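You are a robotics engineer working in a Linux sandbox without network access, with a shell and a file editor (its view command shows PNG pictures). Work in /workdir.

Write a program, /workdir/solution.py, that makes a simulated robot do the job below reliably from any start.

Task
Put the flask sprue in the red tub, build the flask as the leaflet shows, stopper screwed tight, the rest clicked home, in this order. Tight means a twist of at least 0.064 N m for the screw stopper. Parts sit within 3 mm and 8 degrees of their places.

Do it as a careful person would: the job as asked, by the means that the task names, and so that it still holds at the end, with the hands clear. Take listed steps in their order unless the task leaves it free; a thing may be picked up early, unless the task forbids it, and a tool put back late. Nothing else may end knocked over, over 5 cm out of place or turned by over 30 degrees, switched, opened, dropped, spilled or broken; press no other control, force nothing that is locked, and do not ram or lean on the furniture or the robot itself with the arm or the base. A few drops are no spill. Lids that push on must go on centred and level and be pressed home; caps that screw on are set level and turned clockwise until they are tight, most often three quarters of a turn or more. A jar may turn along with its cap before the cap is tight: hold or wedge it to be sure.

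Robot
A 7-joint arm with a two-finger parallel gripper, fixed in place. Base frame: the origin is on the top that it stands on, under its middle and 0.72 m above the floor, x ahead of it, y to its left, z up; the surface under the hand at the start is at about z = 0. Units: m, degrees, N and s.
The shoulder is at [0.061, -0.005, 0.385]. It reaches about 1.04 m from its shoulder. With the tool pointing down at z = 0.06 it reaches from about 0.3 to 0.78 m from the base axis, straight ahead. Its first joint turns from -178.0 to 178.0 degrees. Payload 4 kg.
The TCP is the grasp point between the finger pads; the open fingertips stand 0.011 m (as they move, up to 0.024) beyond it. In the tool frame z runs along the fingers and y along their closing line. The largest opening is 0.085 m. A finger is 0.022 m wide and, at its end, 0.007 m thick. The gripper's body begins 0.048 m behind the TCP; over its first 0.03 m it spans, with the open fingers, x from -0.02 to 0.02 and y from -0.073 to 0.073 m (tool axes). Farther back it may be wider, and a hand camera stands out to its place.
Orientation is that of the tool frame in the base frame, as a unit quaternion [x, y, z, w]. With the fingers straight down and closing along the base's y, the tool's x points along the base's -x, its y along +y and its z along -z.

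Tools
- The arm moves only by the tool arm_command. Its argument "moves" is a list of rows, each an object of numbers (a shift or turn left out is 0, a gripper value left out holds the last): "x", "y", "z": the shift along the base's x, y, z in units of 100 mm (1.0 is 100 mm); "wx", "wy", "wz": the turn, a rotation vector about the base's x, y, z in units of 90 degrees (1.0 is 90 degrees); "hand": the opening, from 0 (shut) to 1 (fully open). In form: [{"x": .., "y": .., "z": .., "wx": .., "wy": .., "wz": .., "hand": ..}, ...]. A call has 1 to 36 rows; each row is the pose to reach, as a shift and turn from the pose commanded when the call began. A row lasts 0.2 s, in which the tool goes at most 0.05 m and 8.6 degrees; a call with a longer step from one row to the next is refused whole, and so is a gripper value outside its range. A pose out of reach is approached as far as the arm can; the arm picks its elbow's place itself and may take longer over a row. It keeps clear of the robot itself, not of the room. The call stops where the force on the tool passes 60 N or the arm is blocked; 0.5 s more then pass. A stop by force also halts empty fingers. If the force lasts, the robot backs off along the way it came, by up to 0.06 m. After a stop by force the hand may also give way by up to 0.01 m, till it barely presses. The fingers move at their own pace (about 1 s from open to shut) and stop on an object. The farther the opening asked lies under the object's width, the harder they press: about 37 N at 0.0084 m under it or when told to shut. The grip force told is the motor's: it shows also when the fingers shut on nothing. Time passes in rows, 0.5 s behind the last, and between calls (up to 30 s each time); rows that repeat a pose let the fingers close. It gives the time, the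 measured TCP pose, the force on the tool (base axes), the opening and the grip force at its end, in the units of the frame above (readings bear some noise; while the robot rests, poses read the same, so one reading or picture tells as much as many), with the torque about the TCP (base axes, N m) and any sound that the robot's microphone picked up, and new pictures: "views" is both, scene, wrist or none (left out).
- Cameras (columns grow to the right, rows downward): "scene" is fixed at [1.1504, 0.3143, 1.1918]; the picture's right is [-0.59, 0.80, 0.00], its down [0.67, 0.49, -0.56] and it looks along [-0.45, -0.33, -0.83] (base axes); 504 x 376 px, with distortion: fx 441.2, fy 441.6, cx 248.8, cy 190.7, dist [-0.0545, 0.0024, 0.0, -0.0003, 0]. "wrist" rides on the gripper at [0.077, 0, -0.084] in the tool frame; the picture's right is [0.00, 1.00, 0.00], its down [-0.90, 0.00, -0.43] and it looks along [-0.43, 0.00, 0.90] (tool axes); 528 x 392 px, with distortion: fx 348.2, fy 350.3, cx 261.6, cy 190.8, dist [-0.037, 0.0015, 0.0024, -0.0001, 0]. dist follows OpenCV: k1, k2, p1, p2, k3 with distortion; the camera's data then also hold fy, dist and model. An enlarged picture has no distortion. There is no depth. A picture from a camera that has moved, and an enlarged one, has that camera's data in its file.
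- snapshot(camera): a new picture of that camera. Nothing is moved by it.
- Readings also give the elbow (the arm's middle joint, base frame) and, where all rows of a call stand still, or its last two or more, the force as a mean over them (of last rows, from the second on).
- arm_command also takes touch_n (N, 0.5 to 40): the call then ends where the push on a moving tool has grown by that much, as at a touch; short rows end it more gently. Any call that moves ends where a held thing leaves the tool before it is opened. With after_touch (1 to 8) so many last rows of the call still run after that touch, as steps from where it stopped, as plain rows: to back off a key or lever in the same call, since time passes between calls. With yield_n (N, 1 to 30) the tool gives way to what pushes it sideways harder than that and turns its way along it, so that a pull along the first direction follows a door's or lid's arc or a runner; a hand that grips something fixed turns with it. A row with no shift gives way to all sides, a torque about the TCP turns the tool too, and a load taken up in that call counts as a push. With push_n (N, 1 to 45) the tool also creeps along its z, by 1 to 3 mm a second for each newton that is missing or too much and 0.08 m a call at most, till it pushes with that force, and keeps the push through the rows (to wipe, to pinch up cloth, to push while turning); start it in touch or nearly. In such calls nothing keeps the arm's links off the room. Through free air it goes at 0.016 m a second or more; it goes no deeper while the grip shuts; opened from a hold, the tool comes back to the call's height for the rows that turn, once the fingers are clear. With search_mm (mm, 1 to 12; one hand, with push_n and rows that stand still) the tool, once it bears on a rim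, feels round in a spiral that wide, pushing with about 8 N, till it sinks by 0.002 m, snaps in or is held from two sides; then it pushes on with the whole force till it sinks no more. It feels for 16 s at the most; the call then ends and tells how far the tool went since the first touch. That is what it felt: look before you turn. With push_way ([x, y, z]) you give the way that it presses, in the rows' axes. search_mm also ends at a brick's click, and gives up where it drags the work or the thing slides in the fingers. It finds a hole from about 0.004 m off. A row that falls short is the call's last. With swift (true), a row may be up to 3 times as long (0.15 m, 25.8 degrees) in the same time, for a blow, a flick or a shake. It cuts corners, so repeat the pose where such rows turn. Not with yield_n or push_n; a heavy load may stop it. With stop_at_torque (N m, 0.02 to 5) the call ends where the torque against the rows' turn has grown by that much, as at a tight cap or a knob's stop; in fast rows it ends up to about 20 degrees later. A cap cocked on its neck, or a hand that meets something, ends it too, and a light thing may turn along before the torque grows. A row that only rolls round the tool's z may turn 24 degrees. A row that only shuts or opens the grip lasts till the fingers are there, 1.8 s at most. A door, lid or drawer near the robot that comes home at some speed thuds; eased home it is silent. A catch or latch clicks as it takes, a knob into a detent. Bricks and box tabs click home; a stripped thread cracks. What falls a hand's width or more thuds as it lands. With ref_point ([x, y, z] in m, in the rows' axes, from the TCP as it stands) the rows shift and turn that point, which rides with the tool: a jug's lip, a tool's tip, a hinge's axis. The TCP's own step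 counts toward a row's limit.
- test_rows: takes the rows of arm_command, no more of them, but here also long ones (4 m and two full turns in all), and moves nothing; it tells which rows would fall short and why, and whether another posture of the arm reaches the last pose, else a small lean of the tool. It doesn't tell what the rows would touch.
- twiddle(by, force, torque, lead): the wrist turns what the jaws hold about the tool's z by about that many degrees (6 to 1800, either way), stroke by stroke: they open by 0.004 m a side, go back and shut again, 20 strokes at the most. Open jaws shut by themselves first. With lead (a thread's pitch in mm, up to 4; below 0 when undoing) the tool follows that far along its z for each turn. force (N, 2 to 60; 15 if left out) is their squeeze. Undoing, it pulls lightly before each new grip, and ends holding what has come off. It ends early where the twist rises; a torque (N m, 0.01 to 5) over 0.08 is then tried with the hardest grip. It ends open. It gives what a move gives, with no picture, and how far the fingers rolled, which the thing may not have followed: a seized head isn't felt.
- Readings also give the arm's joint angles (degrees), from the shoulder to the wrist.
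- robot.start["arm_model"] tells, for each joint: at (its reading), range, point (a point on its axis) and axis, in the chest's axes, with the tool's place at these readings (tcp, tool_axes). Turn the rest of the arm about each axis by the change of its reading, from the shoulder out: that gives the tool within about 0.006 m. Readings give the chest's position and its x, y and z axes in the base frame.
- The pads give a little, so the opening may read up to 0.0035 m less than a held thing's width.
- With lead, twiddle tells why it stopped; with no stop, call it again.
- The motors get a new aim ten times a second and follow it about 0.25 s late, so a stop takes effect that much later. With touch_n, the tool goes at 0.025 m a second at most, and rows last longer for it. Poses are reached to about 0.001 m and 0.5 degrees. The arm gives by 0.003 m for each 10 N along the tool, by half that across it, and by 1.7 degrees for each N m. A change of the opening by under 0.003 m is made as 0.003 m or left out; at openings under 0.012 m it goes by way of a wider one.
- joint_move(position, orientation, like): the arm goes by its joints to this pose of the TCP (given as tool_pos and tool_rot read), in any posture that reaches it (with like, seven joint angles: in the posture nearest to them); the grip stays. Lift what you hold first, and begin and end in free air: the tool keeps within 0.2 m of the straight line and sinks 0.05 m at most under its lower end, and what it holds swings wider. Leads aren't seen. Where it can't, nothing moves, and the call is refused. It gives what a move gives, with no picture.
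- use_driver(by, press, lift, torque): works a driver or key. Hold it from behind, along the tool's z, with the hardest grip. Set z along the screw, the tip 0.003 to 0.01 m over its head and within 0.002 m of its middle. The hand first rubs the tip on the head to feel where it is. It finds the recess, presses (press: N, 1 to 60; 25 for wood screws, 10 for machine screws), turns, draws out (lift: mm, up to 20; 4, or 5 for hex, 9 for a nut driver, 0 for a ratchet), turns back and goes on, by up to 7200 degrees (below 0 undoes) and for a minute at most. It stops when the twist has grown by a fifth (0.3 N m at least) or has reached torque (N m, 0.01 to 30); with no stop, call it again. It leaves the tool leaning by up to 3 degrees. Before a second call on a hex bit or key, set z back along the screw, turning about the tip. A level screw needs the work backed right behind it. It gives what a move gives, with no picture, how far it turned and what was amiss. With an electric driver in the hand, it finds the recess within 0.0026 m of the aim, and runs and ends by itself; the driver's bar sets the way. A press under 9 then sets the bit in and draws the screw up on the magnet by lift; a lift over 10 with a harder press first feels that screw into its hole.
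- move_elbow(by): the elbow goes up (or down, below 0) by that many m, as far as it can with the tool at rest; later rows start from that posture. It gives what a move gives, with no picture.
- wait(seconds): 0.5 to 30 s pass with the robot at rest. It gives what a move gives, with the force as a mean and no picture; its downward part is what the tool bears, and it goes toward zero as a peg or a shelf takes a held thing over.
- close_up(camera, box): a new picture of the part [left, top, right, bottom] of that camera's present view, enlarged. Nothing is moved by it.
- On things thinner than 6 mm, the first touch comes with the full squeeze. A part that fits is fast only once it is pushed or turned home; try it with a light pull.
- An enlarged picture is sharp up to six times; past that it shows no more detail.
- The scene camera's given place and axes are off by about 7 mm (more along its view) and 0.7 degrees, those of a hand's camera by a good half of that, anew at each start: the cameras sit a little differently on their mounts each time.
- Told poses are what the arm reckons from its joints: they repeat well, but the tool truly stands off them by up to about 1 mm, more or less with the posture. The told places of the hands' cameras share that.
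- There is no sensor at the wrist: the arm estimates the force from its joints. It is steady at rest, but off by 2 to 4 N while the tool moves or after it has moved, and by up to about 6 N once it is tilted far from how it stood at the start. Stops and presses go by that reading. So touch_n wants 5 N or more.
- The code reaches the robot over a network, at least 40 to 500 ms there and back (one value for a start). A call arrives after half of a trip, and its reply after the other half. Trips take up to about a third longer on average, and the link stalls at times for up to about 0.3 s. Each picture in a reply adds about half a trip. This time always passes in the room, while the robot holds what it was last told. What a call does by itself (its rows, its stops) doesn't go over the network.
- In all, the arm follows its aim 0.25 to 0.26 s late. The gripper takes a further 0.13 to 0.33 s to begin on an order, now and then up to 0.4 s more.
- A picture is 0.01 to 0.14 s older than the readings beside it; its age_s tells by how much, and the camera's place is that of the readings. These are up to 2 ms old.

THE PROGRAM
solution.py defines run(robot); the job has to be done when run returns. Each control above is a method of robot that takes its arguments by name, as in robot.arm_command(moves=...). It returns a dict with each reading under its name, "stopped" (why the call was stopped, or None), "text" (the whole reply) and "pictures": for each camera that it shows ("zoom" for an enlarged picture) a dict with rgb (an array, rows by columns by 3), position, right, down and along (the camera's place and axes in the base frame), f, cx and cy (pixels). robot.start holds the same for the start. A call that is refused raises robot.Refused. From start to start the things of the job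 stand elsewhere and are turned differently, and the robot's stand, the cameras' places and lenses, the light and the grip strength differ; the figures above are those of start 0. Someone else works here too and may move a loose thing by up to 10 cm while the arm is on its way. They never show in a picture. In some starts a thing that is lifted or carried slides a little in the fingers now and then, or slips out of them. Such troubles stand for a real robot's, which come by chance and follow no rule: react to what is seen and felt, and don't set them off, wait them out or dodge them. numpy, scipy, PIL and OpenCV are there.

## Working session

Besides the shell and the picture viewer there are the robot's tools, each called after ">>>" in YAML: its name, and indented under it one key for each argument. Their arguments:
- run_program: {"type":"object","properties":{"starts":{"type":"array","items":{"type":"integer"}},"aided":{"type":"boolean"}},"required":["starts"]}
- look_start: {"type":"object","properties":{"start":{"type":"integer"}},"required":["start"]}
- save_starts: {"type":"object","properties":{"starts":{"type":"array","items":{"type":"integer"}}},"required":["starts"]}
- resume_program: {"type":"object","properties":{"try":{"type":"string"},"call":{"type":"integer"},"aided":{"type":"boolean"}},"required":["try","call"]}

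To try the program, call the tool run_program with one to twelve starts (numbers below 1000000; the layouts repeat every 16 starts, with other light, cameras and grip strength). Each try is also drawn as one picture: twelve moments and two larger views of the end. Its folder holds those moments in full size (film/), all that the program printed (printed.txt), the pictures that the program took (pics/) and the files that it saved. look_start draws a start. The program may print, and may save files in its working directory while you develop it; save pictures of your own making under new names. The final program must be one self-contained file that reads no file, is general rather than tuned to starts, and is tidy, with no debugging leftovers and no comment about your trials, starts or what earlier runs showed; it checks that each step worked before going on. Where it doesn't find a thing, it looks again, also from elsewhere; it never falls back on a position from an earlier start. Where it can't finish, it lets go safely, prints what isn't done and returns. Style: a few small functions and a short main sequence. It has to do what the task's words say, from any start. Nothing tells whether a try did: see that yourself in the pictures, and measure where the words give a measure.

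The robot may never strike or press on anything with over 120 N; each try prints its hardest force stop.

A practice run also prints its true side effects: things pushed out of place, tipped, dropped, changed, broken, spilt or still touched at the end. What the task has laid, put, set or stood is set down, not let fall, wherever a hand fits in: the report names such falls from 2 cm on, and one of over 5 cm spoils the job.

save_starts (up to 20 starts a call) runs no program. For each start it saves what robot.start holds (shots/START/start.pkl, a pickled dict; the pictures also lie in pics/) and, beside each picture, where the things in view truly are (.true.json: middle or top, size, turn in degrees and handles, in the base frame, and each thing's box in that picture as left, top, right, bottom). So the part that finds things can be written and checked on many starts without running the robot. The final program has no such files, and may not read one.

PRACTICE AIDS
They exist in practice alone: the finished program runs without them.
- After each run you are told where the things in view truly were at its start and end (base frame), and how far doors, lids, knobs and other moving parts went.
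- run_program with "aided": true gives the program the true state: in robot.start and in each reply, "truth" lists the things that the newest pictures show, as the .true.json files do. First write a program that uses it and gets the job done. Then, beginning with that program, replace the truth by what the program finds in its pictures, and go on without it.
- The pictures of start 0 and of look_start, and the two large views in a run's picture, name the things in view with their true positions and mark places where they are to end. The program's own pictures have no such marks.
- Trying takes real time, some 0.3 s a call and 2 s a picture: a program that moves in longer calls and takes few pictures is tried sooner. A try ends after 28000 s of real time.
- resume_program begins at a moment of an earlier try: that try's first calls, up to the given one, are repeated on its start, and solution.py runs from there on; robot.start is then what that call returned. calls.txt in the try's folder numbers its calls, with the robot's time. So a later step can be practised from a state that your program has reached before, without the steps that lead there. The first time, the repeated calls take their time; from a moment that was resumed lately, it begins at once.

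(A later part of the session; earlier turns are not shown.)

```bash
cd /workdir && cat build.sh && wc -l src/*.py && cat src/00_head.py src/10_geom.py src/20_arm.py
```

```text
#!/bin/bash
# usage: build.sh [extra files appended]
cd /workdir; cat src/*.py "$@" > solution.py; python -c "import ast;ast.parse(open('solution.py').read())"
   90 src/00_head.py
  116 src/10_geom.py
   86 src/20_arm.py
  167 src/30_plan.py
  193 src/40_see.py
  165 src/45_find.py
  192 src/50_handle.py
  336 src/60_job.py
 1345 total
"""Take the sprue out of the flask's shell, put it in the tub and build the flask on its fixture."""
import contextlib
import itertools
import re
from dataclasses import dataclass

import cv2
import numpy as np
from scipy.optimize import least_squares
from scipy.spatial.transform import Rotation


class Trouble(Exception):
    """A step did not work."""


# ---------------------------------------------------------------- the parts

# Ranges of brightness, redness and blueness, counted from those of the table.
COLOURS = {
    "wood": [(-0.9, 0.45), (-0.07, 0.08), (-0.11, 0.08)],
    "red": [(-1.6, 0.2), (0.33, 0.9), (-0.06, 0.25)],
    "orange": [(-0.6, 0.6), (0.12, 0.5), (-0.5, -0.02)],
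    "yellow": [(-0.7, 0.8), (-0.15, 0.14), (-0.9, -0.22)],
    "teal": [(-1.0, 0.55), (-0.9, -0.27), (0.1, 0.35)],
    "mint": [(-0.1, 0.9), (-0.7, -0.27), (0.1, 0.35)],
    "white": [(0.3, 1.2), (-0.25, -0.08), (-0.02, 0.3)],
    "paper": [(-0.5, 0.8), (-0.22, -0.09), (0.04, 0.25)],
    "black": [(-2.5, -0.15), (-0.24, -0.08), (0.1, 0.3)],
    "steel": [(-2.5, 1.2), (-0.25, -0.1), (0.12, 0.3)],
}


@dataclass
class Part:
    """A turned part. Its section is in mm; entry, release and seat count from the table, all else from its underside."""
    colour: str
    section: list
    width: float            # across the place where it is gripped
    tip: float              # height of the fingertips in that grip
    entry: float            # where it first meets the flask
    seat: float             # where it is home
    release: float = 0.0    # where it is let go, if the fingers cannot follow it home
    aside: float = 0.0      # from its axis to the grip, if it is taken by its wall
    play: float = 0.014     # how much wider the hand opens round it
    snap: float = 0.0       # the push that clicks it home
    press: float = None     # the opening at which the fingertips bear on its top
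    yaws: tuple = tuple(range(0, 360, 15))      # the ways round that the hand may take it

    def __post_init__(self):
        self.section = np.array(self.section) / 1000
        self.radius, self.height = self.section.max(axis=0)
        self.sharp = 0.07 if self.height > 0.18 else 0.12
        self.release, self.opening = self.release or self.seat, min(self.width + self.play, 0.085)


PARTS = {
    "foot": Part("teal", [(0, 0), (49, 0), (49, 8), (43.2, 8), (43.2, 20), (41.4, 20), (41.4, 4), (24.2, 4),
                          (24.2, 14.2), (21.8, 14.2), (21.8, 4), (0, 4)],
                 width=0.0042, tip=0.0097, entry=0.013, seat=0.006, aside=0.0422, play=0.01),
    "cushion": Part("red", [(0, 0), (20.5, 0), (20.5, 18.5), (19, 20), (13, 20), (12, 17), (0, 17)],
                    width=0.041, tip=0.006, entry=0.0205, seat=0.010, release=0.0145, press=0.022),
    "liner": Part("steel", [(0, 0), (39, 0), (39, 131), (37, 141), (33, 149), (27.2, 155.3), (19, 155.3), (19, 169),
                            (16.2, 169), (14.8, 167.5), (14.8, 156), (36, 130), (36, 10), (0, 10)],
                  width=0.038, tip=0.157, entry=0.031, seat=0.0225),
    "collar": Part("black", [(19.4, 0), (27, 0), (27, 10), (19.4, 10)],
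                   width=0.0105, tip=0.002, entry=0.1915, seat=0.178, release=0.1895, aside=0.0217, play=0.01, press=0.042),
    "strainer": Part("yellow", [(0, 0), (14.4, 0), (14.4, 30), (19.1, 30), (19.1, 36), (18.2, 37), (13, 37), (13, 2), (0, 2)],
                     width=0.038, tip=0.023, entry=0.1915, seat=0.1615, release=0.166, press=0.022),
    "shell": Part("mint", [(45, 0), (48, 0), (48, 138), (46.3, 150), (43.2, 160), (39, 170), (34.4, 178.5), (31, 178.5),
                           (31, 185), (29.5, 186.5), (25.5, 186.5), (25.5, 195), (24.2, 195), (22.3, 192.5), (22.3, 185.5),
                           (20.6, 185), (20.6, 179), (31, 174), (45, 138)],
                  width=0.0515, tip=0.1875, entry=0.199, seat=0.014, snap=26.0, press=0.042,
                  yaws=(60, 75, 90, 105, 120, 240, 255, 270, 285, 300)),
    "gasket": Part("white", [(16.4, 0), (22, 0), (22, 8), (16.4, 8)],
                   width=0.0092, tip=0.0013, entry=0.209, seat=0.199, release=0.2077, aside=0.0174, play=0.008, snap=30.0, press=0.021),
    "stopper": Part("white", [(0, 0), (16, 0), (16, 11), (21, 11), (21, 25), (12.4, 25), (11.4, 24), (11.4, 20), (7, 20),
                              (7, 10), (0, 10)],
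                    width=0.042, tip=0.0125, entry=0.209, seat=0.2005, release=0.2065),
    "spring": Part("steel", [(4.2, 0), (6.6, 0), (6.6, 20), (4.2, 20)],
                   width=0.013, tip=0.009, entry=0.226, seat=0.211, release=0.2165),
    "button": Part("orange", [(0, 0), (11, 0), (11, 15), (10, 16), (0, 16)],
                   width=0.022, tip=0.007, entry=0.231, seat=0.220, snap=15.0, press=0.0),
    "inner cup": Part("teal", [(0, 0), (25, 0), (25, 28.2), (23.2, 30), (0, 30)],
                      width=0.050, tip=0.012, entry=0.236, seat=0.209, press=0.0),
    "cup": Part("white", [(0, 0), (34.6, 0), (34.6, 22), (28.8, 38), (28.8, 50), (27.1, 52), (0, 52)],
                width=0.069, tip=0.009, entry=0.239, seat=0.194, snap=15.0, press=0.0),
}


# ---------------------------------------------------------------- geometry

UP = np.array([0.0, 0.0, 1.0])
SHOULDER = np.array([0.06, 0.0, 0.385])
UPPER_ARM, FOREARM, HAND = 0.4208, 0.3143, 0.3095
CAMERA_AT = np.array([0.077, 0.0, -0.0845])
CAMERA_AXES = np.array([[0.0, -0.903, -0.43], [1.0, 0.0, 0.0], [0.0, -0.43, 0.903]])


def turn(axis, degrees):
    axis = np.asarray(axis, float)
    return Rotation.from_rotvec(axis / np.linalg.norm(axis) * np.radians(degrees)).as_matrix()


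def heading(degrees):
    return np.array([np.cos(np.radians(degrees)), np.sin(np.radians(degrees)), 0.0])


def bearing(vector):
    return np.degrees(np.arctan2(vector[1], vector[0]))


def wrap(degrees):
    return (degrees + 180.0) % 360.0 - 180.0


def attitude(yaw, lean=0.0):
    """Tool axes with a level closing line, the camera towards yaw and the fingers leaning that way."""
    out, s, c = heading(yaw), np.sin(np.radians(lean)), np.cos(np.radians(lean))
    return np.column_stack([c * out + s * UP, [out[1], -out[0], 0.0], s * out - c * UP])


def yaw_and_lean(axes):
    yaw = bearing(axes[:, 1]) + 90.0
    return yaw, np.degrees(np.arctan2(axes[:, 2] @ heading(yaw), -axes[2, 2]))


class Thing:
    """Where a thing is: the middle of its underside and its axes. Tilted by 90 degrees, its top points along its yaw."""

    def __init__(self, at, yaw=0.0, tilt=0.0, spin=0.0, axes=None):
        self.at = np.array(at, float)
        self.axes = turn(UP, yaw) @ turn([0, 1, 0], tilt) @ turn(UP, spin) if axes is None else axes
        self.lying = abs(self.axes[2, 2]) < 0.7
        self.yaw = bearing(self.axes[:, 2 if self.lying else 0])

    def point(self, height):
        return self.at + height * self.axes[:, 2]

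    def seen_from(self, position, axes):
        return Thing(axes.T @ (self.at - position), axes=axes.T @ self.axes)

    def carried_to(self, position, axes):
        return Thing(position + axes @ self.at, axes=axes @ self.axes)


def carrying(hold, place):
    """The tool pose at which a thing, held so, is at this place."""
    axes = place.axes @ hold.axes.T
    return place.at - axes @ hold.at, axes


def fingertip(opening):
    """How far the fingertips stand beyond the TCP at this opening."""
    return np.sqrt(0.0575 ** 2 - (opening / 2 - 0.0057) ** 2) - 0.0328


def posture(position, axes, like=(0.0,) * 7):
    """The joint angles for this tool pose with the elbow up and the wrist turned most like that."""
    arm = position - HAND * axes[:, 2] - SHOULDER
    span = np.linalg.norm(arm)
    bend = np.arccos(np.clip((span ** 2 - UPPER_ARM ** 2 - FOREARM ** 2) / (2 * UPPER_ARM * FOREARM), -1.0, 1.0))
    lift = np.arccos(arm[2] / span) - np.arctan2(FOREARM * np.sin(bend), UPPER_ARM + FOREARM * np.cos(bend))
    local = attitude(bearing(arm), 180.0 - np.degrees(lift + bend)).T @ axes
    wrists = [np.degrees([np.arctan2(side * local[1, 2], -side * local[0, 2]),
                          side * np.arccos(np.clip(local[2, 2], -1.0, 1.0)),
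                          np.arctan2(side * local[2, 1], side * local[2, 0])]) for side in (1, -1)]
    wrist = min(wrists, key=lambda angles: abs(angles[0] - like[4]))
    return np.r_[bearing(arm), np.degrees(lift), 0.0, np.degrees(bend), wrist]


def stance(joints):
    """Tool position, tool axes, elbow and wrist at these joint angles."""
    angles = np.radians(joints) * [1, 1, -1, 1, -1, 1, -1]
    axes, points = np.eye(3), [SHOULDER]
    for length, pair in zip((UPPER_ARM, FOREARM, HAND), angles[:6].reshape(3, 2)):
        axes = axes @ Rotation.from_euler("ZY", pair).as_matrix()
        points.append(points[-1] + length * axes[:, 2])
    return points[3], axes @ turn(UP, 180.0 - joints[6]), points[1], points[2]


def within_reach(position, axes):
    """The nearest position on the same level at which the wrist is neither too far nor too near."""
    arm = position - HAND * axes[:, 2] - SHOULDER
    least, most = np.sqrt(np.maximum(np.array([0.272, 0.724]) ** 2 - arm[2] ** 2, 0.01))
    out = np.hypot(arm[0], arm[1])
    return position + heading(bearing(arm)) * (np.clip(out, least, most) - out)


def supple(position, axes, margin=0.0):
    """Whether the wrist's joints stay clear of their ends at this pose."""
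    return (np.abs(posture(position, axes)[4:]) < np.array([170.0, 114.0, 170.0]) - margin).all()


def reachable(position, axes):
    """Whether the tool can take this pose and rise from it."""
    return all(np.allclose(within_reach(p, axes), p) and supple(p, axes, [20, 3, 3]) for p in (position, position + 0.06 * UP))


def line(start, end, step):
    """The poses from one pose to another, close enough together to be the rows of a move."""
    shift, spin = end[0] - start[0], Rotation.from_matrix(end[1] @ start[1].T).as_rotvec()
    count = int(max(np.linalg.norm(shift) / step, np.degrees(np.linalg.norm(spin)) / 7.5)) + 1
    return [(start[0] + shift * k, Rotation.from_rotvec(spin * k).as_matrix() @ start[1]) for k in np.arange(1, count + 1) / count]


# ---------------------------------------------------------------- the arm

class Arm:
    """The robot's controls in metres and tool axes, with the latest readings and sounds."""

    def __init__(self, robot):
        self.robot, self.heard, self.mount, self.lens = robot, [], np.zeros(6), robot.start["pictures"]["wrist"]
        self.holding, self.hold, self.asked, self.wood = None, None, 0.085, None
        self.read(robot.start)

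    def read(self, reply):
        self.position = np.array(reply["tool_pos"])
        self.axes = Rotation.from_quat(reply["tool_rot"]).as_matrix()
        self.force = np.array(reply["wrist_force"])
        self.opening, self.squeeze, self.joints = reply["grip_width"], reply["finger_force"], reply["joint angles"]
        self.stopped = reply["stopped"] or ("out of reach" if "out of reach" in reply["text"] else None)
        self.heard += re.findall(r"heard: (.*)", reply["text"])
        return reply

    def follow(self, poses, opening=None, step=0.04, **options):
        """Pass through the poses along straight lines. False if the arm was stopped on the way."""
        self.asked = self.asked if opening is None else opening
        poses = [pose for leg in zip([(self.position, self.axes), *poses], poses) for pose in line(*leg, step)]
        for first in range(0, len(poses), 36):
            rows = []
            for position, axes in poses[first:first + 36]:
                spin = Rotation.from_matrix(axes @ self.axes.T).as_rotvec(degrees=True)
                numbers = np.r_[(position - self.position) * 10, spin / 90].tolist()
                rows.append(dict(zip(("x", "y", "z", "wx", "wy", "wz"), numbers)))
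                if opening is not None:
                    rows[-1]["hand"] = float(np.clip(opening / 0.085, 0.0, 1.0))
            self.read(self.robot.arm_command(moves=rows, **options))
            if self.stopped:
                return False
        return True

    def move(self, position, axes=None, step=0.03, **options):
        return self.follow([(position, self.axes if axes is None else axes)], step=step, **options)

    def settle(self, position, axes):
        """Go there, then make up for what the arm fell short."""
        return self.move(position, axes) and self.move(position, axes)

    def rise(self, by, **options):
        return self.move(self.position + by * UP, **options)

    def grip(self, opening):
        self.follow([(self.position, self.axes)], opening=opening)

    def gripping(self):
        return self.opening > self.asked + 0.002

    def has_heard(self, sound):
        return any(sound in sounds for sounds in self.heard)

    def push(self, force, rows=6, **options):
        """Press straight down with this force."""
        self.follow([(self.position, self.axes)] * rows, push_n=force, push_way=[0, 0, -1], **options)

    def swing(self, goal):
        """Go to this posture by the joints, in short legs, so that the elbow stays up."""
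        way = np.abs(goal - self.joints)
        there = way.max() < 12 and np.linalg.norm(stance(goal)[0] - self.position) < 0.01
        for joints in () if there else np.linspace(self.joints, goal, int(way[:6].max() / 50) + 2)[1:]:
            position, axes = stance(joints)[:2]
            try:
                self.read(self.robot.joint_move(position=position.tolist(), like=joints.tolist(),
                                                orientation=Rotation.from_matrix(axes).as_quat().tolist()))
            except self.robot.Refused:
                self.move(position, axes)
            if self.stopped:
                return False
        return True

    def look(self, at=None, size=0.0):
        """A picture from the hand's camera, enlarged to show a ball of this size round that point."""
        rows, across = self.lens["rgb"].shape[:2]
        box = np.array([0, 0, across, rows])
        if at is not None:
            seen = (at - self.position - self.axes @ CAMERA_AT) @ self.axes @ CAMERA_AXES
            half = np.clip(self.lens["f"] * size / 2 / seen[2] / rows, 0.085, 0.5) * box[2:]
            middle = np.clip(seen[:2] / seen[2] * self.lens["f"] + box[2:] / 2, half, box[2:] - half)
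            box = np.r_[middle - half, middle + half].astype(int)
        return View(self.robot.close_up(camera="wrist", box=box.tolist())["pictures"]["zoom"], self)
```

```bash
cd /workdir && cat src/30_plan.py src/40_see.py
```

```text
# ---------------------------------------------------------------- room to move

ENOUGH = 0.005
STAND = ([(0.06, 0.0, 0.055, 0.42), (-0.07, 0.165, 0.04, 2.0), (0.0, 0.0, 0.125, 0.06)]
         + [(0.085, y, 0.028, 0.1) for y in np.linspace(-0.12, 0.2, 17)]
         + [(x, y, 0.028, 0.1) for x in np.linspace(-0.08, 0.06, 8) for y in (-0.12, 0.2)])


def columns(name, thing):
    """Upright cylinders (x, y, radius, top) that cover the thing; with the leaflet, the wall behind it too."""
    if name == "leaflet":
        spots = [(-0.012 - back, b, 0.018, 0.04 + 0.235 * min(1, back / 0.14))
                 for back in np.linspace(0, 0.17, 8) for b in np.linspace(-0.2, 0.2, 17)]
        spots += [(-0.24, b, 0.04, 2.0) for b in np.linspace(-0.7, 0.7, 29)]
    elif name == "tub":
        spots = [(a, b, 0.013, 0.046) for a in np.linspace(-0.047, 0.047, 7) for b in np.linspace(-0.047, 0.047, 7)]
    elif name == "fixture":
        spots = [(a, b, 0.012, 0.0105 if min(abs(a), abs(b)) > 0.05 else 0.006)
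                 for a in np.linspace(-0.055, 0.055, 8) for b in np.linspace(-0.055, 0.055, 8)] + [(0, 0, 0.056, 0.013)]
    elif name == "shell" and thing.lying:
        spots = ([(a, b, 0.025, 0.097) for a in np.linspace(0.018, 0.135, 7) for b in (-0.024, 0.024)]
                 + [(0.15, 0, 0.042, 0.09), (0.172, 0, 0.03, 0.078)]
                 + [(a, 0, 0.007, 0.053) for a in np.linspace(0.2, 0.245, 6)]
                 + [(a, b, 0.015, 0.04) for a in np.linspace(0.055, 0.13, 5) for b in (-0.066, 0.066)])
    elif thing.lying:
        part = PARTS[name]
        spots = [(a, 0, part.radius, 2 * part.radius) for a in np.linspace(0.1, 0.9, 5) * part.height]
    elif name == "shell":
        spots = [(0, 0, 0.049, 0.17), (0, 0, 0.038, 0.187), (0, 0, 0.03, 0.195), (0, 0, 0.006, 0.248),
                 (0.06, 0, 0.012, 0.143), (0.078, 0, 0.012, 0.143)]
    elif name == "liner":
        spots = [(0, 0, 0.039, 0.156), (0, 0, 0.02, 0.169)]
    else:
        spots = [(0, 0, PARTS[name].radius, PARTS[name].height)]
    ahead, left, base = heading(thing.yaw), heading(thing.yaw + 90), 0.0 if thing.lying else thing.at[2]
    return [(*(thing.at + a * ahead + b * left)[:2], radius, base + top) for a, b, radius, top in spots]


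def obstacles(things, but=()):
    return np.array(STAND + [c for name, thing in things.items() if name not in but for c in columns(name, thing)])


def hand_balls(opening):
    """Balls (x, y, z, radius) in the tool frame that cover the fingers, the gripper, the cameras and the wrist."""
    tip, half = fingertip(opening), opening / 2
    finger = [(half + 0.006, tip - back, 0.0065) for back in (0.006, 0.016, 0.027)]
    finger += [(half + 0.017, tip - 0.047, 0.012), (0.034 + 0.62 * half, -0.052, 0.013), (0.048 + 0.25 * half, -0.075, 0.013)]
    balls = [(x, side * y, z, radius) for y, z, radius in finger for x in (-0.006, 0.006) for side in (-1, 1)]
    balls += [(0, y, -0.07, 0.021) for y in (-0.018, 0.018)] + [(0.06, y, -0.148, 0.026) for y in (-0.022, 0.022)]
    balls += [(-0.044, 0, -0.102, 0.02), (0.084, 0, -0.095, 0.02), (0, 0, -0.125, 0.04)]
    return np.array(balls + [(0, 0, z, 0.045) for z in (-0.17, -0.215, -0.26, -0.31)])


def gap(balls, blocks):
    """The least distance between the balls and the cylinders."""
    across = np.hypot(balls[:, None, 0] - blocks[:, 0], balls[:, None, 1] - blocks[:, 1]) - blocks[:, 2]
    return (np.maximum(across, balls[:, None, 2] - blocks[:, 3]) - balls[:, None, 3]).min()


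def room(position, axes, opening, blocks):
    """How far hand and forearm stay from the obstacles, and all but the fingers from the table."""
    elbow, wrist = stance(posture(position, axes))[2:]
    balls = hand_balls(opening)
    balls[:, :3] = position + balls[:, :3] @ axes.T
    balls = np.vstack([balls, np.c_[np.linspace(wrist, elbow, 6), np.full(6, 0.048)]])
    return min(gap(balls, blocks), (balls[12:, 2] - balls[12:, 3]).min())


def climb(position, axes, height):
    """Poses straight up to this height, drawn in where the arm is too short, as far as the wrist can follow."""
    levels = np.linspace(position[2], height, int(abs(height - position[2]) / 0.035) + 2)
    poses = [(within_reach(np.r_[position[:2], z], axes), axes) for z in levels]
    return poses[:1] + list(itertools.takewhile(lambda pose: supple(*pose), poses[1:]))


def raised(joints, height):
    """This posture with the shoulder lifted until the tool is about that high."""
    reach = stance(joints)[0] - SHOULDER
    wanted, now = np.degrees(np.arcsin(np.clip([height - SHOULDER[2], reach[2]] / np.linalg.norm(reach), -1.0, 1.0)))
    return joints - max(wanted - now, 0.0) * np.eye(7)[1]


def travel(arm, position, axes, blocks, opening=None):
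    """Rise, swing over everything and come down at the pose."""
    widest, load = max(arm.opening, opening or 0.0), load_balls(arm.holding, arm.hold)

    def clearance(at, turned):
        balls = np.c_[at + load[:, :3] @ turned.T, load[:, 3]]
        return min((balls[:, 2] - balls[:, 3]).min(), gap(balls, blocks), room(at, turned, widest, blocks), 0.02)

    best = -np.inf
    for height in np.arange(min(max(arm.position[2], position[2]), 0.55), 0.6, 0.02):
        ways = climb(arm.position, arm.axes, height), climb(position, axes, height)[::-1]
        ends = posture(*ways[0][-1], arm.joints), posture(*ways[1][0])
        over = [raised(end, height) for end in ends]
        least = min(clearance(*stance(joints)[:2]) for joints in np.linspace(*over, 24))
        if least > best + 0.002:
            best, (up, down), postures = least, ways, [ends[0], *over, ends[1]]
        if best > 0.0175:
            break
    if not (arm.follow(up[1:]) and all(map(arm.swing, postures)) and arm.follow(down, None if arm.holding else opening)):
        raise Trouble(f"the arm was stopped on its way: {arm.stopped}")


def load_balls(name, hold):
    """Balls in the tool frame that cover what the hand holds."""
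    if name not in PARTS:
        return np.array([[0.0, 0.0, 0.01, 0.035 if name else 0.015]])
    part = PARTS[name]
    balls = [(*hold.point(height), part.radius) for height in np.linspace(part.radius, max(part.radius, part.tip), 4)]
    return np.array(balls + ([(*hold.point(0.09), 0.088)] if name == "shell" else []))


def grip_pose(part, thing, yaw, lean):
    """Where the tool stands when it holds the part. Yaw and lean count in the part's own axes."""
    axes, side = attitude(yaw, lean), 1.0 if lean >= 0 else -1.0
    beyond = np.interp(abs(lean), [0, 45, 65, 80], [-0.011, -0.001, 0.004, 0.013])
    corner = part.tip * UP + side * beyond * heading(yaw)
    position = corner + axes @ [side * 0.011, part.aside, -fingertip(part.width)]
    return thing.at + thing.axes @ position, thing.axes @ axes


def ease(pose, opening, blocks):
    """The room round the hand, as far as it matters, less a little for a twisted wrist."""
    if not reachable(*pose):
        return -1.0
    return min(room(*pose, opening, blocks), 0.018) - 1e-5 * np.abs(posture(*pose)[4::2]).sum()


def best_grip(part, places, blocks, lean=0):
    """The easiest grip with this lean that suits all these places, as (ease, yaw, lean)."""
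    yaws = [bearing(-places[0].axes[2]) + 180 * (lean < 0)] if places[0].lying else part.yaws
    return max((min(ease(grip_pose(part, place, yaw, lean), part.opening, blocks) for place in places), yaw, lean) for yaw in yaws)


def grips(name, thing, blocks):
    """The grips (ease, yaw, lean) that leave room for the hand: the roomy ones with the best lean first."""
    sizes = ((80, 85, 90, 75) if name == "shell" else (45, 55, 35)) if thing.lying else range(0, 66, 10)
    found = [grip for size in sizes
             for grip in sorted((best_grip(PARTS[name], [thing], blocks, lean) for lean in {size, -size}), reverse=True)]
    return sorted((grip for grip in found if grip[0] > 0.001), key=lambda grip: -min(grip[0], ENOUGH))


def best_turn(part, hold, spot, blocks):
    """The easiest way to have the held part stand at this spot, as (ease, place)."""
    places = [Thing(spot, yaw) for yaw in range(0, 360, 15)]
    return max(((ease(carrying(hold, place), part.opening, blocks), place) for place in places), key=lambda pair: pair[0])


def free_place(name, hold, table, blocks, near):
    """A roomy place on the table, near these points, where the held part can be set down and taken from straight above; or None."""
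    part, grid = PARTS[name], level_grid((0.12, -0.7), (0.8, 0.7), cell=0.015).reshape(-1, 3)
    spots = np.array([spot for spot in grid
                      if 0.3 < np.linalg.norm((spot - SHOULDER)[:2]) < 0.66 and inside(table, spot) > part.radius + 0.03])
    wide = blocks[:, 2] + 0.03 * (blocks[:, 3] > 0.08) + 0.04 * (name == "shell") * (blocks[:, 3] > 0.03)
    gaps = (np.linalg.norm(spots[:, None, :2] - blocks[:, :2], axis=2) - wide).min(axis=1) - part.radius
    merit = np.minimum(gaps, 0.035) - 0.02 * sum(np.linalg.norm(spots - point, axis=1) for point in near)
    best = 0.0, None
    for index in [index for index in np.argsort(-merit) if gaps[index] > 0.008][:80]:
        free, place = best_turn(part, hold, spots[index], blocks)
        free = min(free, best_grip(part, [place], blocks)[0] - ENOUGH / 2)
        best = (free, place) if free > best[0] + 0.001 else best
        if free > 1.4 * ENOUGH:
            break
    return best[1]


# ---------------------------------------------------------------- pictures

CELL = 0.002
ROUND = np.array([heading(angle) for angle in range(0, 360, 20)])


class View:
    """A picture with its camera, whose mount is corrected by what the arm has measured."""

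    def __init__(self, picture, arm):
        self.picture, self.rgb, self.known = picture, picture["rgb"].astype(np.float32), {}
        self.tones = tones(cv2.GaussianBlur(self.rgb, (0, 0), 0.7))
        arm.wood = wood_tone(self.tones) if arm.wood is None else arm.wood
        self.tones -= arm.wood
        self.remount(arm.mount)
        self.free = np.ones(self.rgb.shape[:2], np.float32)
        for block in finger_blocks(arm.opening):
            corners = self.project(arm.position + block @ arm.axes.T)
            cv2.fillConvexPoly(self.free, cv2.convexHull(corners.astype(np.int32)), 0.0)

    def remount(self, mount):
        told = Rotation.from_matrix(np.column_stack([self.picture[key] for key in ("right", "down", "along")]))
        self.origin = self.picture["position"] + told.apply(mount[:3])
        self.axes = (told * Rotation.from_rotvec(mount[3:])).as_matrix()
        return self

    def project(self, points):
        seen = (points - self.origin) @ self.axes
        return seen[..., :2] / np.maximum(seen[..., 2:], 0.01) * self.picture["f"] + [self.picture["cx"], self.picture["cy"]]

    def on_level(self, pixels, height):
        rays = (pixels - [self.picture["cx"], self.picture["cy"]]) / self.picture["f"] @ self.axes[:, :2].T + self.axes[:, 2]
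        return self.origin + rays * (height - self.origin[2]) / rays[..., 2:]

    def likeness(self, colour):
        """For each pixel, from 0 to 1, how well it has this colour."""
        if colour not in self.known:
            low, high = np.float32(COLOURS[colour]).T
            off = np.maximum(np.maximum(low - self.tones, self.tones - high), 0) / np.float32([0.25, 0.05, 0.06])
            self.known[colour] = np.exp(-(off * off).sum(axis=2)) * self.free
        return self.known[colour]

    def sample(self, image, points):
        """The image's values at a two-dimensional array of points; zero outside the picture."""
        return cv2.remap(image, self.project(points).astype(np.float32), None, cv2.INTER_LINEAR)


def finger_blocks(opening):
    """The corners, in the tool frame, of blocks that cover the pads and their links."""
    half, tip = opening / 2, fingertip(opening)
    pad = [(0.011, half - 0.001, half + 0.009, tip), (0.012, half - 0.001, half + 0.0145, tip - 0.006),
           (0.012, half - 0.001, half + 0.0145, tip - 0.04)]
    link = [(0.012, half + 0.006, half + 0.018, tip - 0.018), (0.018, half + 0.004, half + 0.034, tip - 0.042),
            (0.02, 0.008, half + 0.04, -0.06)]
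    return [np.array([(x * deep, side * y, z) for deep, *ys, z in block for y in ys for x in (-1, 1)])
            for block in (pad, link) for side in (-1, 1)]


def tones(rgb):
    """Brightness, redness and blueness, as logarithms."""
    red, green, blue = np.moveaxis(np.log(rgb + 8.0), -1, 0)
    return np.stack([green, red - green, blue - green], axis=-1)


def wood_tone(picture):
    """The tones of the table in a picture of it: those of the warmest colour that fills much of its brighter half."""
    pixels = picture.reshape(-1, 3)
    bright = pixels[pixels[:, 0] > np.median(pixels[:, 0])]
    warm = np.array_split(bright[np.argsort(bright[:, 1] - bright[:, 2])], 5)[3]
    return np.median(pixels[(np.abs(pixels - np.median(warm, axis=0)) < [0.5, 0.06, 0.08]).all(axis=1)], axis=0)


def level_grid(low, high, height=0.0, cell=CELL):
    x, y = np.meshgrid(np.arange(low[0], high[0], cell), np.arange(low[1], high[1], cell))
    return np.stack([x, y, np.full_like(x, height)], axis=-1)


def hull(points):
    return cv2.convexHull(np.float32(points[:, :2]))


def inside(polygon, point):
    return cv2.pointPolygonTest(polygon, (float(point[0]), float(point[1])), True)


def find_table(views, spot, fixture):
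    """The outline of the wooden top round this spot, as far as the views show it; square with the fixture, if that is known."""
    grid = level_grid(spot - 0.9, spot + 0.9, cell=0.006)
    wood = np.max([view.sample(view.likeness("wood") * (view.tones[..., 0] > -0.35), grid) for view in views], axis=0)
    patches = cv2.connectedComponents(cv2.morphologyEx(np.uint8(wood > 0.8), cv2.MORPH_OPEN, np.ones((5, 5))))[1]
    large = np.flatnonzero(np.bincount(patches[(np.linalg.norm(grid - spot, axis=2) < 0.55) & (patches > 0)]) > 500)
    points = np.vstack([spot + 0.05 * ROUND, grid[np.isin(patches, large)]])
    if fixture:
        points = points @ fixture.axes
        points = np.array(list(itertools.product(*zip(points.min(axis=0), points.max(axis=0))))) @ fixture.axes.T
    return hull(points)


def next_station(table, views, blocks):
    """The pose, high up and well within the table's edges, that shows the most of what these views show least."""
    cells = np.array([cell for cell in level_grid((-1, -1), (1, 1), cell=0.04).reshape(-1, 3)
                      if inside(table, cell) > -0.1 and 0.15 < np.linalg.norm(cell) < 1.05])

    def shows(origin, axes):
        seen = (cells - origin) @ axes
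        across, down = np.abs(seen[:, 0] / seen[:, 2]), seen[:, 1] / seen[:, 2]
        return (across < 0.65) & (down > -0.5) & (down < np.where(across < 0.3, 0.5, 0.12))

    def merit(pose):
        eye = pose[0] + pose[1] @ CAMERA_AT
        again = any(np.linalg.norm(eye - view.origin) < 0.07 for view in views)
        return wanted @ shows(eye, pose[1] @ CAMERA_AXES) + 800 * min(inside(table, eye) - 0.17, 0.0) - 300 * again

    wanted = 0.25 ** sum(shows(view.origin, view.axes).astype(int) for view in views) * np.ones(len(cells))
    poses = [(SHOULDER * [1, 1, 0] + out * heading(swing) + 0.42 * UP, attitude(swing, lean))
             for out, lean in ((0.29, 0), (0.34, 10), (0.39, 15), (0.5, 20), (0.61, 20), (0.72, 25)) for swing in range(-150, 151, 6)]
    return next(pose for pose in sorted(poses, key=merit, reverse=True) if room(*pose, 0.085, blocks) > 0.035)


# ---------------------------------------------------------------- fitting outlines

def outline(section, eye):
    """The visible creases and limbs of a turned part, as points and tangents in its own frame."""
    points, tangents, sides = [], [], np.roll(section, -1, axis=0) - section
    for (r, z), before, (wider, higher) in zip(section, np.roll(sides, 1, axis=0), sides):
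        outs = np.array([heading(angle) for angle in np.linspace(0, 360, int(3000 * r), endpoint=False)]).reshape(-1, 3)
        facing = [up * (outs @ eye - r) - out * (eye[2] - z) for out, up in (before, (wider, higher))]
        outs = outs[(facing[0] * facing[1] < 0) | (abs(wrap(bearing((wider, higher)) - bearing(before))) > 25)]
        points += list(r * outs + z * UP)
        tangents += list(np.cross(UP, outs))
        cosine = (r + wider / higher * (eye[2] - z)) / (np.hypot(*eye[:2]) + 1e-6) if r > 0 and higher > 0 else 1.0
        for side in (-1, 1) if abs(cosine) < 1 else ():
            out = heading(bearing(eye) + side * np.degrees(np.arccos(cosine)))
            for up in np.arange(0.001, higher, 0.002):
                points.append((r + wider / higher * up) * out + (z + up) * UP)
                tangents.append(UP + wider / higher * out)
    points, solid = np.array(points), np.zeros((1100, 300), np.uint8)
    solid = cv2.erode(cv2.fillPoly(solid, [np.int32(section * 5000 + [0, 5])], 1), np.ones((3, 3)))
    sight = (eye - points) / np.linalg.norm(eye - points, axis=1, keepdims=True)
    rays = points[:, None] + sight[:, None] * np.linspace(0.022, 0.46, 120)[:, None] ** 2
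    places = np.stack([np.hypot(rays[..., 0], rays[..., 1]), rays[..., 2] + 0.001], axis=-1) * 5000
    seen = ~cv2.remap(solid, places.astype(np.float32), None, cv2.INTER_NEAREST).any(axis=1)
    return points[seen], np.array(tangents)[seen]


def edge_scores(view, section, thing, twists, blur):
    """For each small twist (shift, turn) of the thing: how well its outline then lies on edges of the picture."""
    points, tangents = (local @ thing.axes.T for local in outline(section, (view.origin - thing.at) @ thing.axes))
    free = view.sample(view.free, (thing.at + points)[None])[0] > 0.99
    if free.sum() < 0.25 * len(free):
        return np.zeros(len(twists))
    points, tangents = points[free], tangents[free]
    along = view.project(thing.at + points + 1e-4 * tangents) - view.project(thing.at + points)
    u, v = (along / np.linalg.norm(along, axis=1, keepdims=True)).T
    smooth = cv2.GaussianBlur(tones(view.rgb), (0, 0), blur) * np.float32([0.3, 0.45, 0.45]) * blur
    right, down = cv2.Sobel(smooth, -1, 1, 0), cv2.Sobel(smooth, -1, 0, 1)
    tensor = np.dstack([(right * right).sum(2), (right * down).sum(2), (down * down).sum(2)])
    arms = points - thing.axes[:, 2] * section[:, 1].max() / 2
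    moved = thing.at + points + twists[:, None, :3] + np.cross(twists[:, None, 3:], arms)
    contrast = np.sqrt(np.abs((view.sample(tensor, moved) * np.c_[v * v, -2 * u * v, u * u]).sum(axis=2)))
    return (contrast / (contrast + 0.12)).mean(axis=1)


def fit(views, section, thing, freedoms):
    """The pose, within these twists either way, at which the outline fits best, and how well it stands out."""
    pixel = np.linalg.norm(views[0].origin - thing.point(section[:, 1].max())) / views[0].picture["f"]
    freedoms, middle = np.array(freedoms, float), section[:, 1].max() / 2

    def scores(twists, blur):
        return np.mean([edge_scores(view, section, thing, twists, max(1.0, blur / pixel)) for view in views], axis=0)

    for steps, scale in ((7 if len(freedoms) < 3 else 4, 1.0), (3, 0.25), (2, 0.07), (2, 0.02)):
        twists = np.array(list(itertools.product(np.linspace(-scale, scale, 2 * steps + 1), repeat=len(freedoms)))) @ freedoms
        best = twists[np.argmax(scores(twists, 0.5 * np.abs(twists[:, :3]).max() / steps) - 1e-3 * np.linalg.norm(twists, axis=1))]
        thing = twisted(thing, middle, best)
    around = scores(np.array(shifts(*(size * heading(angle) for size in (0.0, 0.004, 0.007) for angle in range(0, 360, 45)))), 0.0003)
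    return thing, around[0] - around[8:].mean()


def twisted(thing, height, twist):
    """The thing after a small shift and a small turn about its axis's point at this height."""
    axes = Rotation.from_rotvec(twist[3:]).as_matrix() @ thing.axes
    return Thing(thing.point(height) + twist[:3] - height * axes[:, 2], axes=axes)


def shifts(*vectors):
    return [np.r_[vector, 0, 0, 0] for vector in vectors]


def turns(*vectors):
    return [np.r_[0, 0, 0, vector] for vector in vectors]
```

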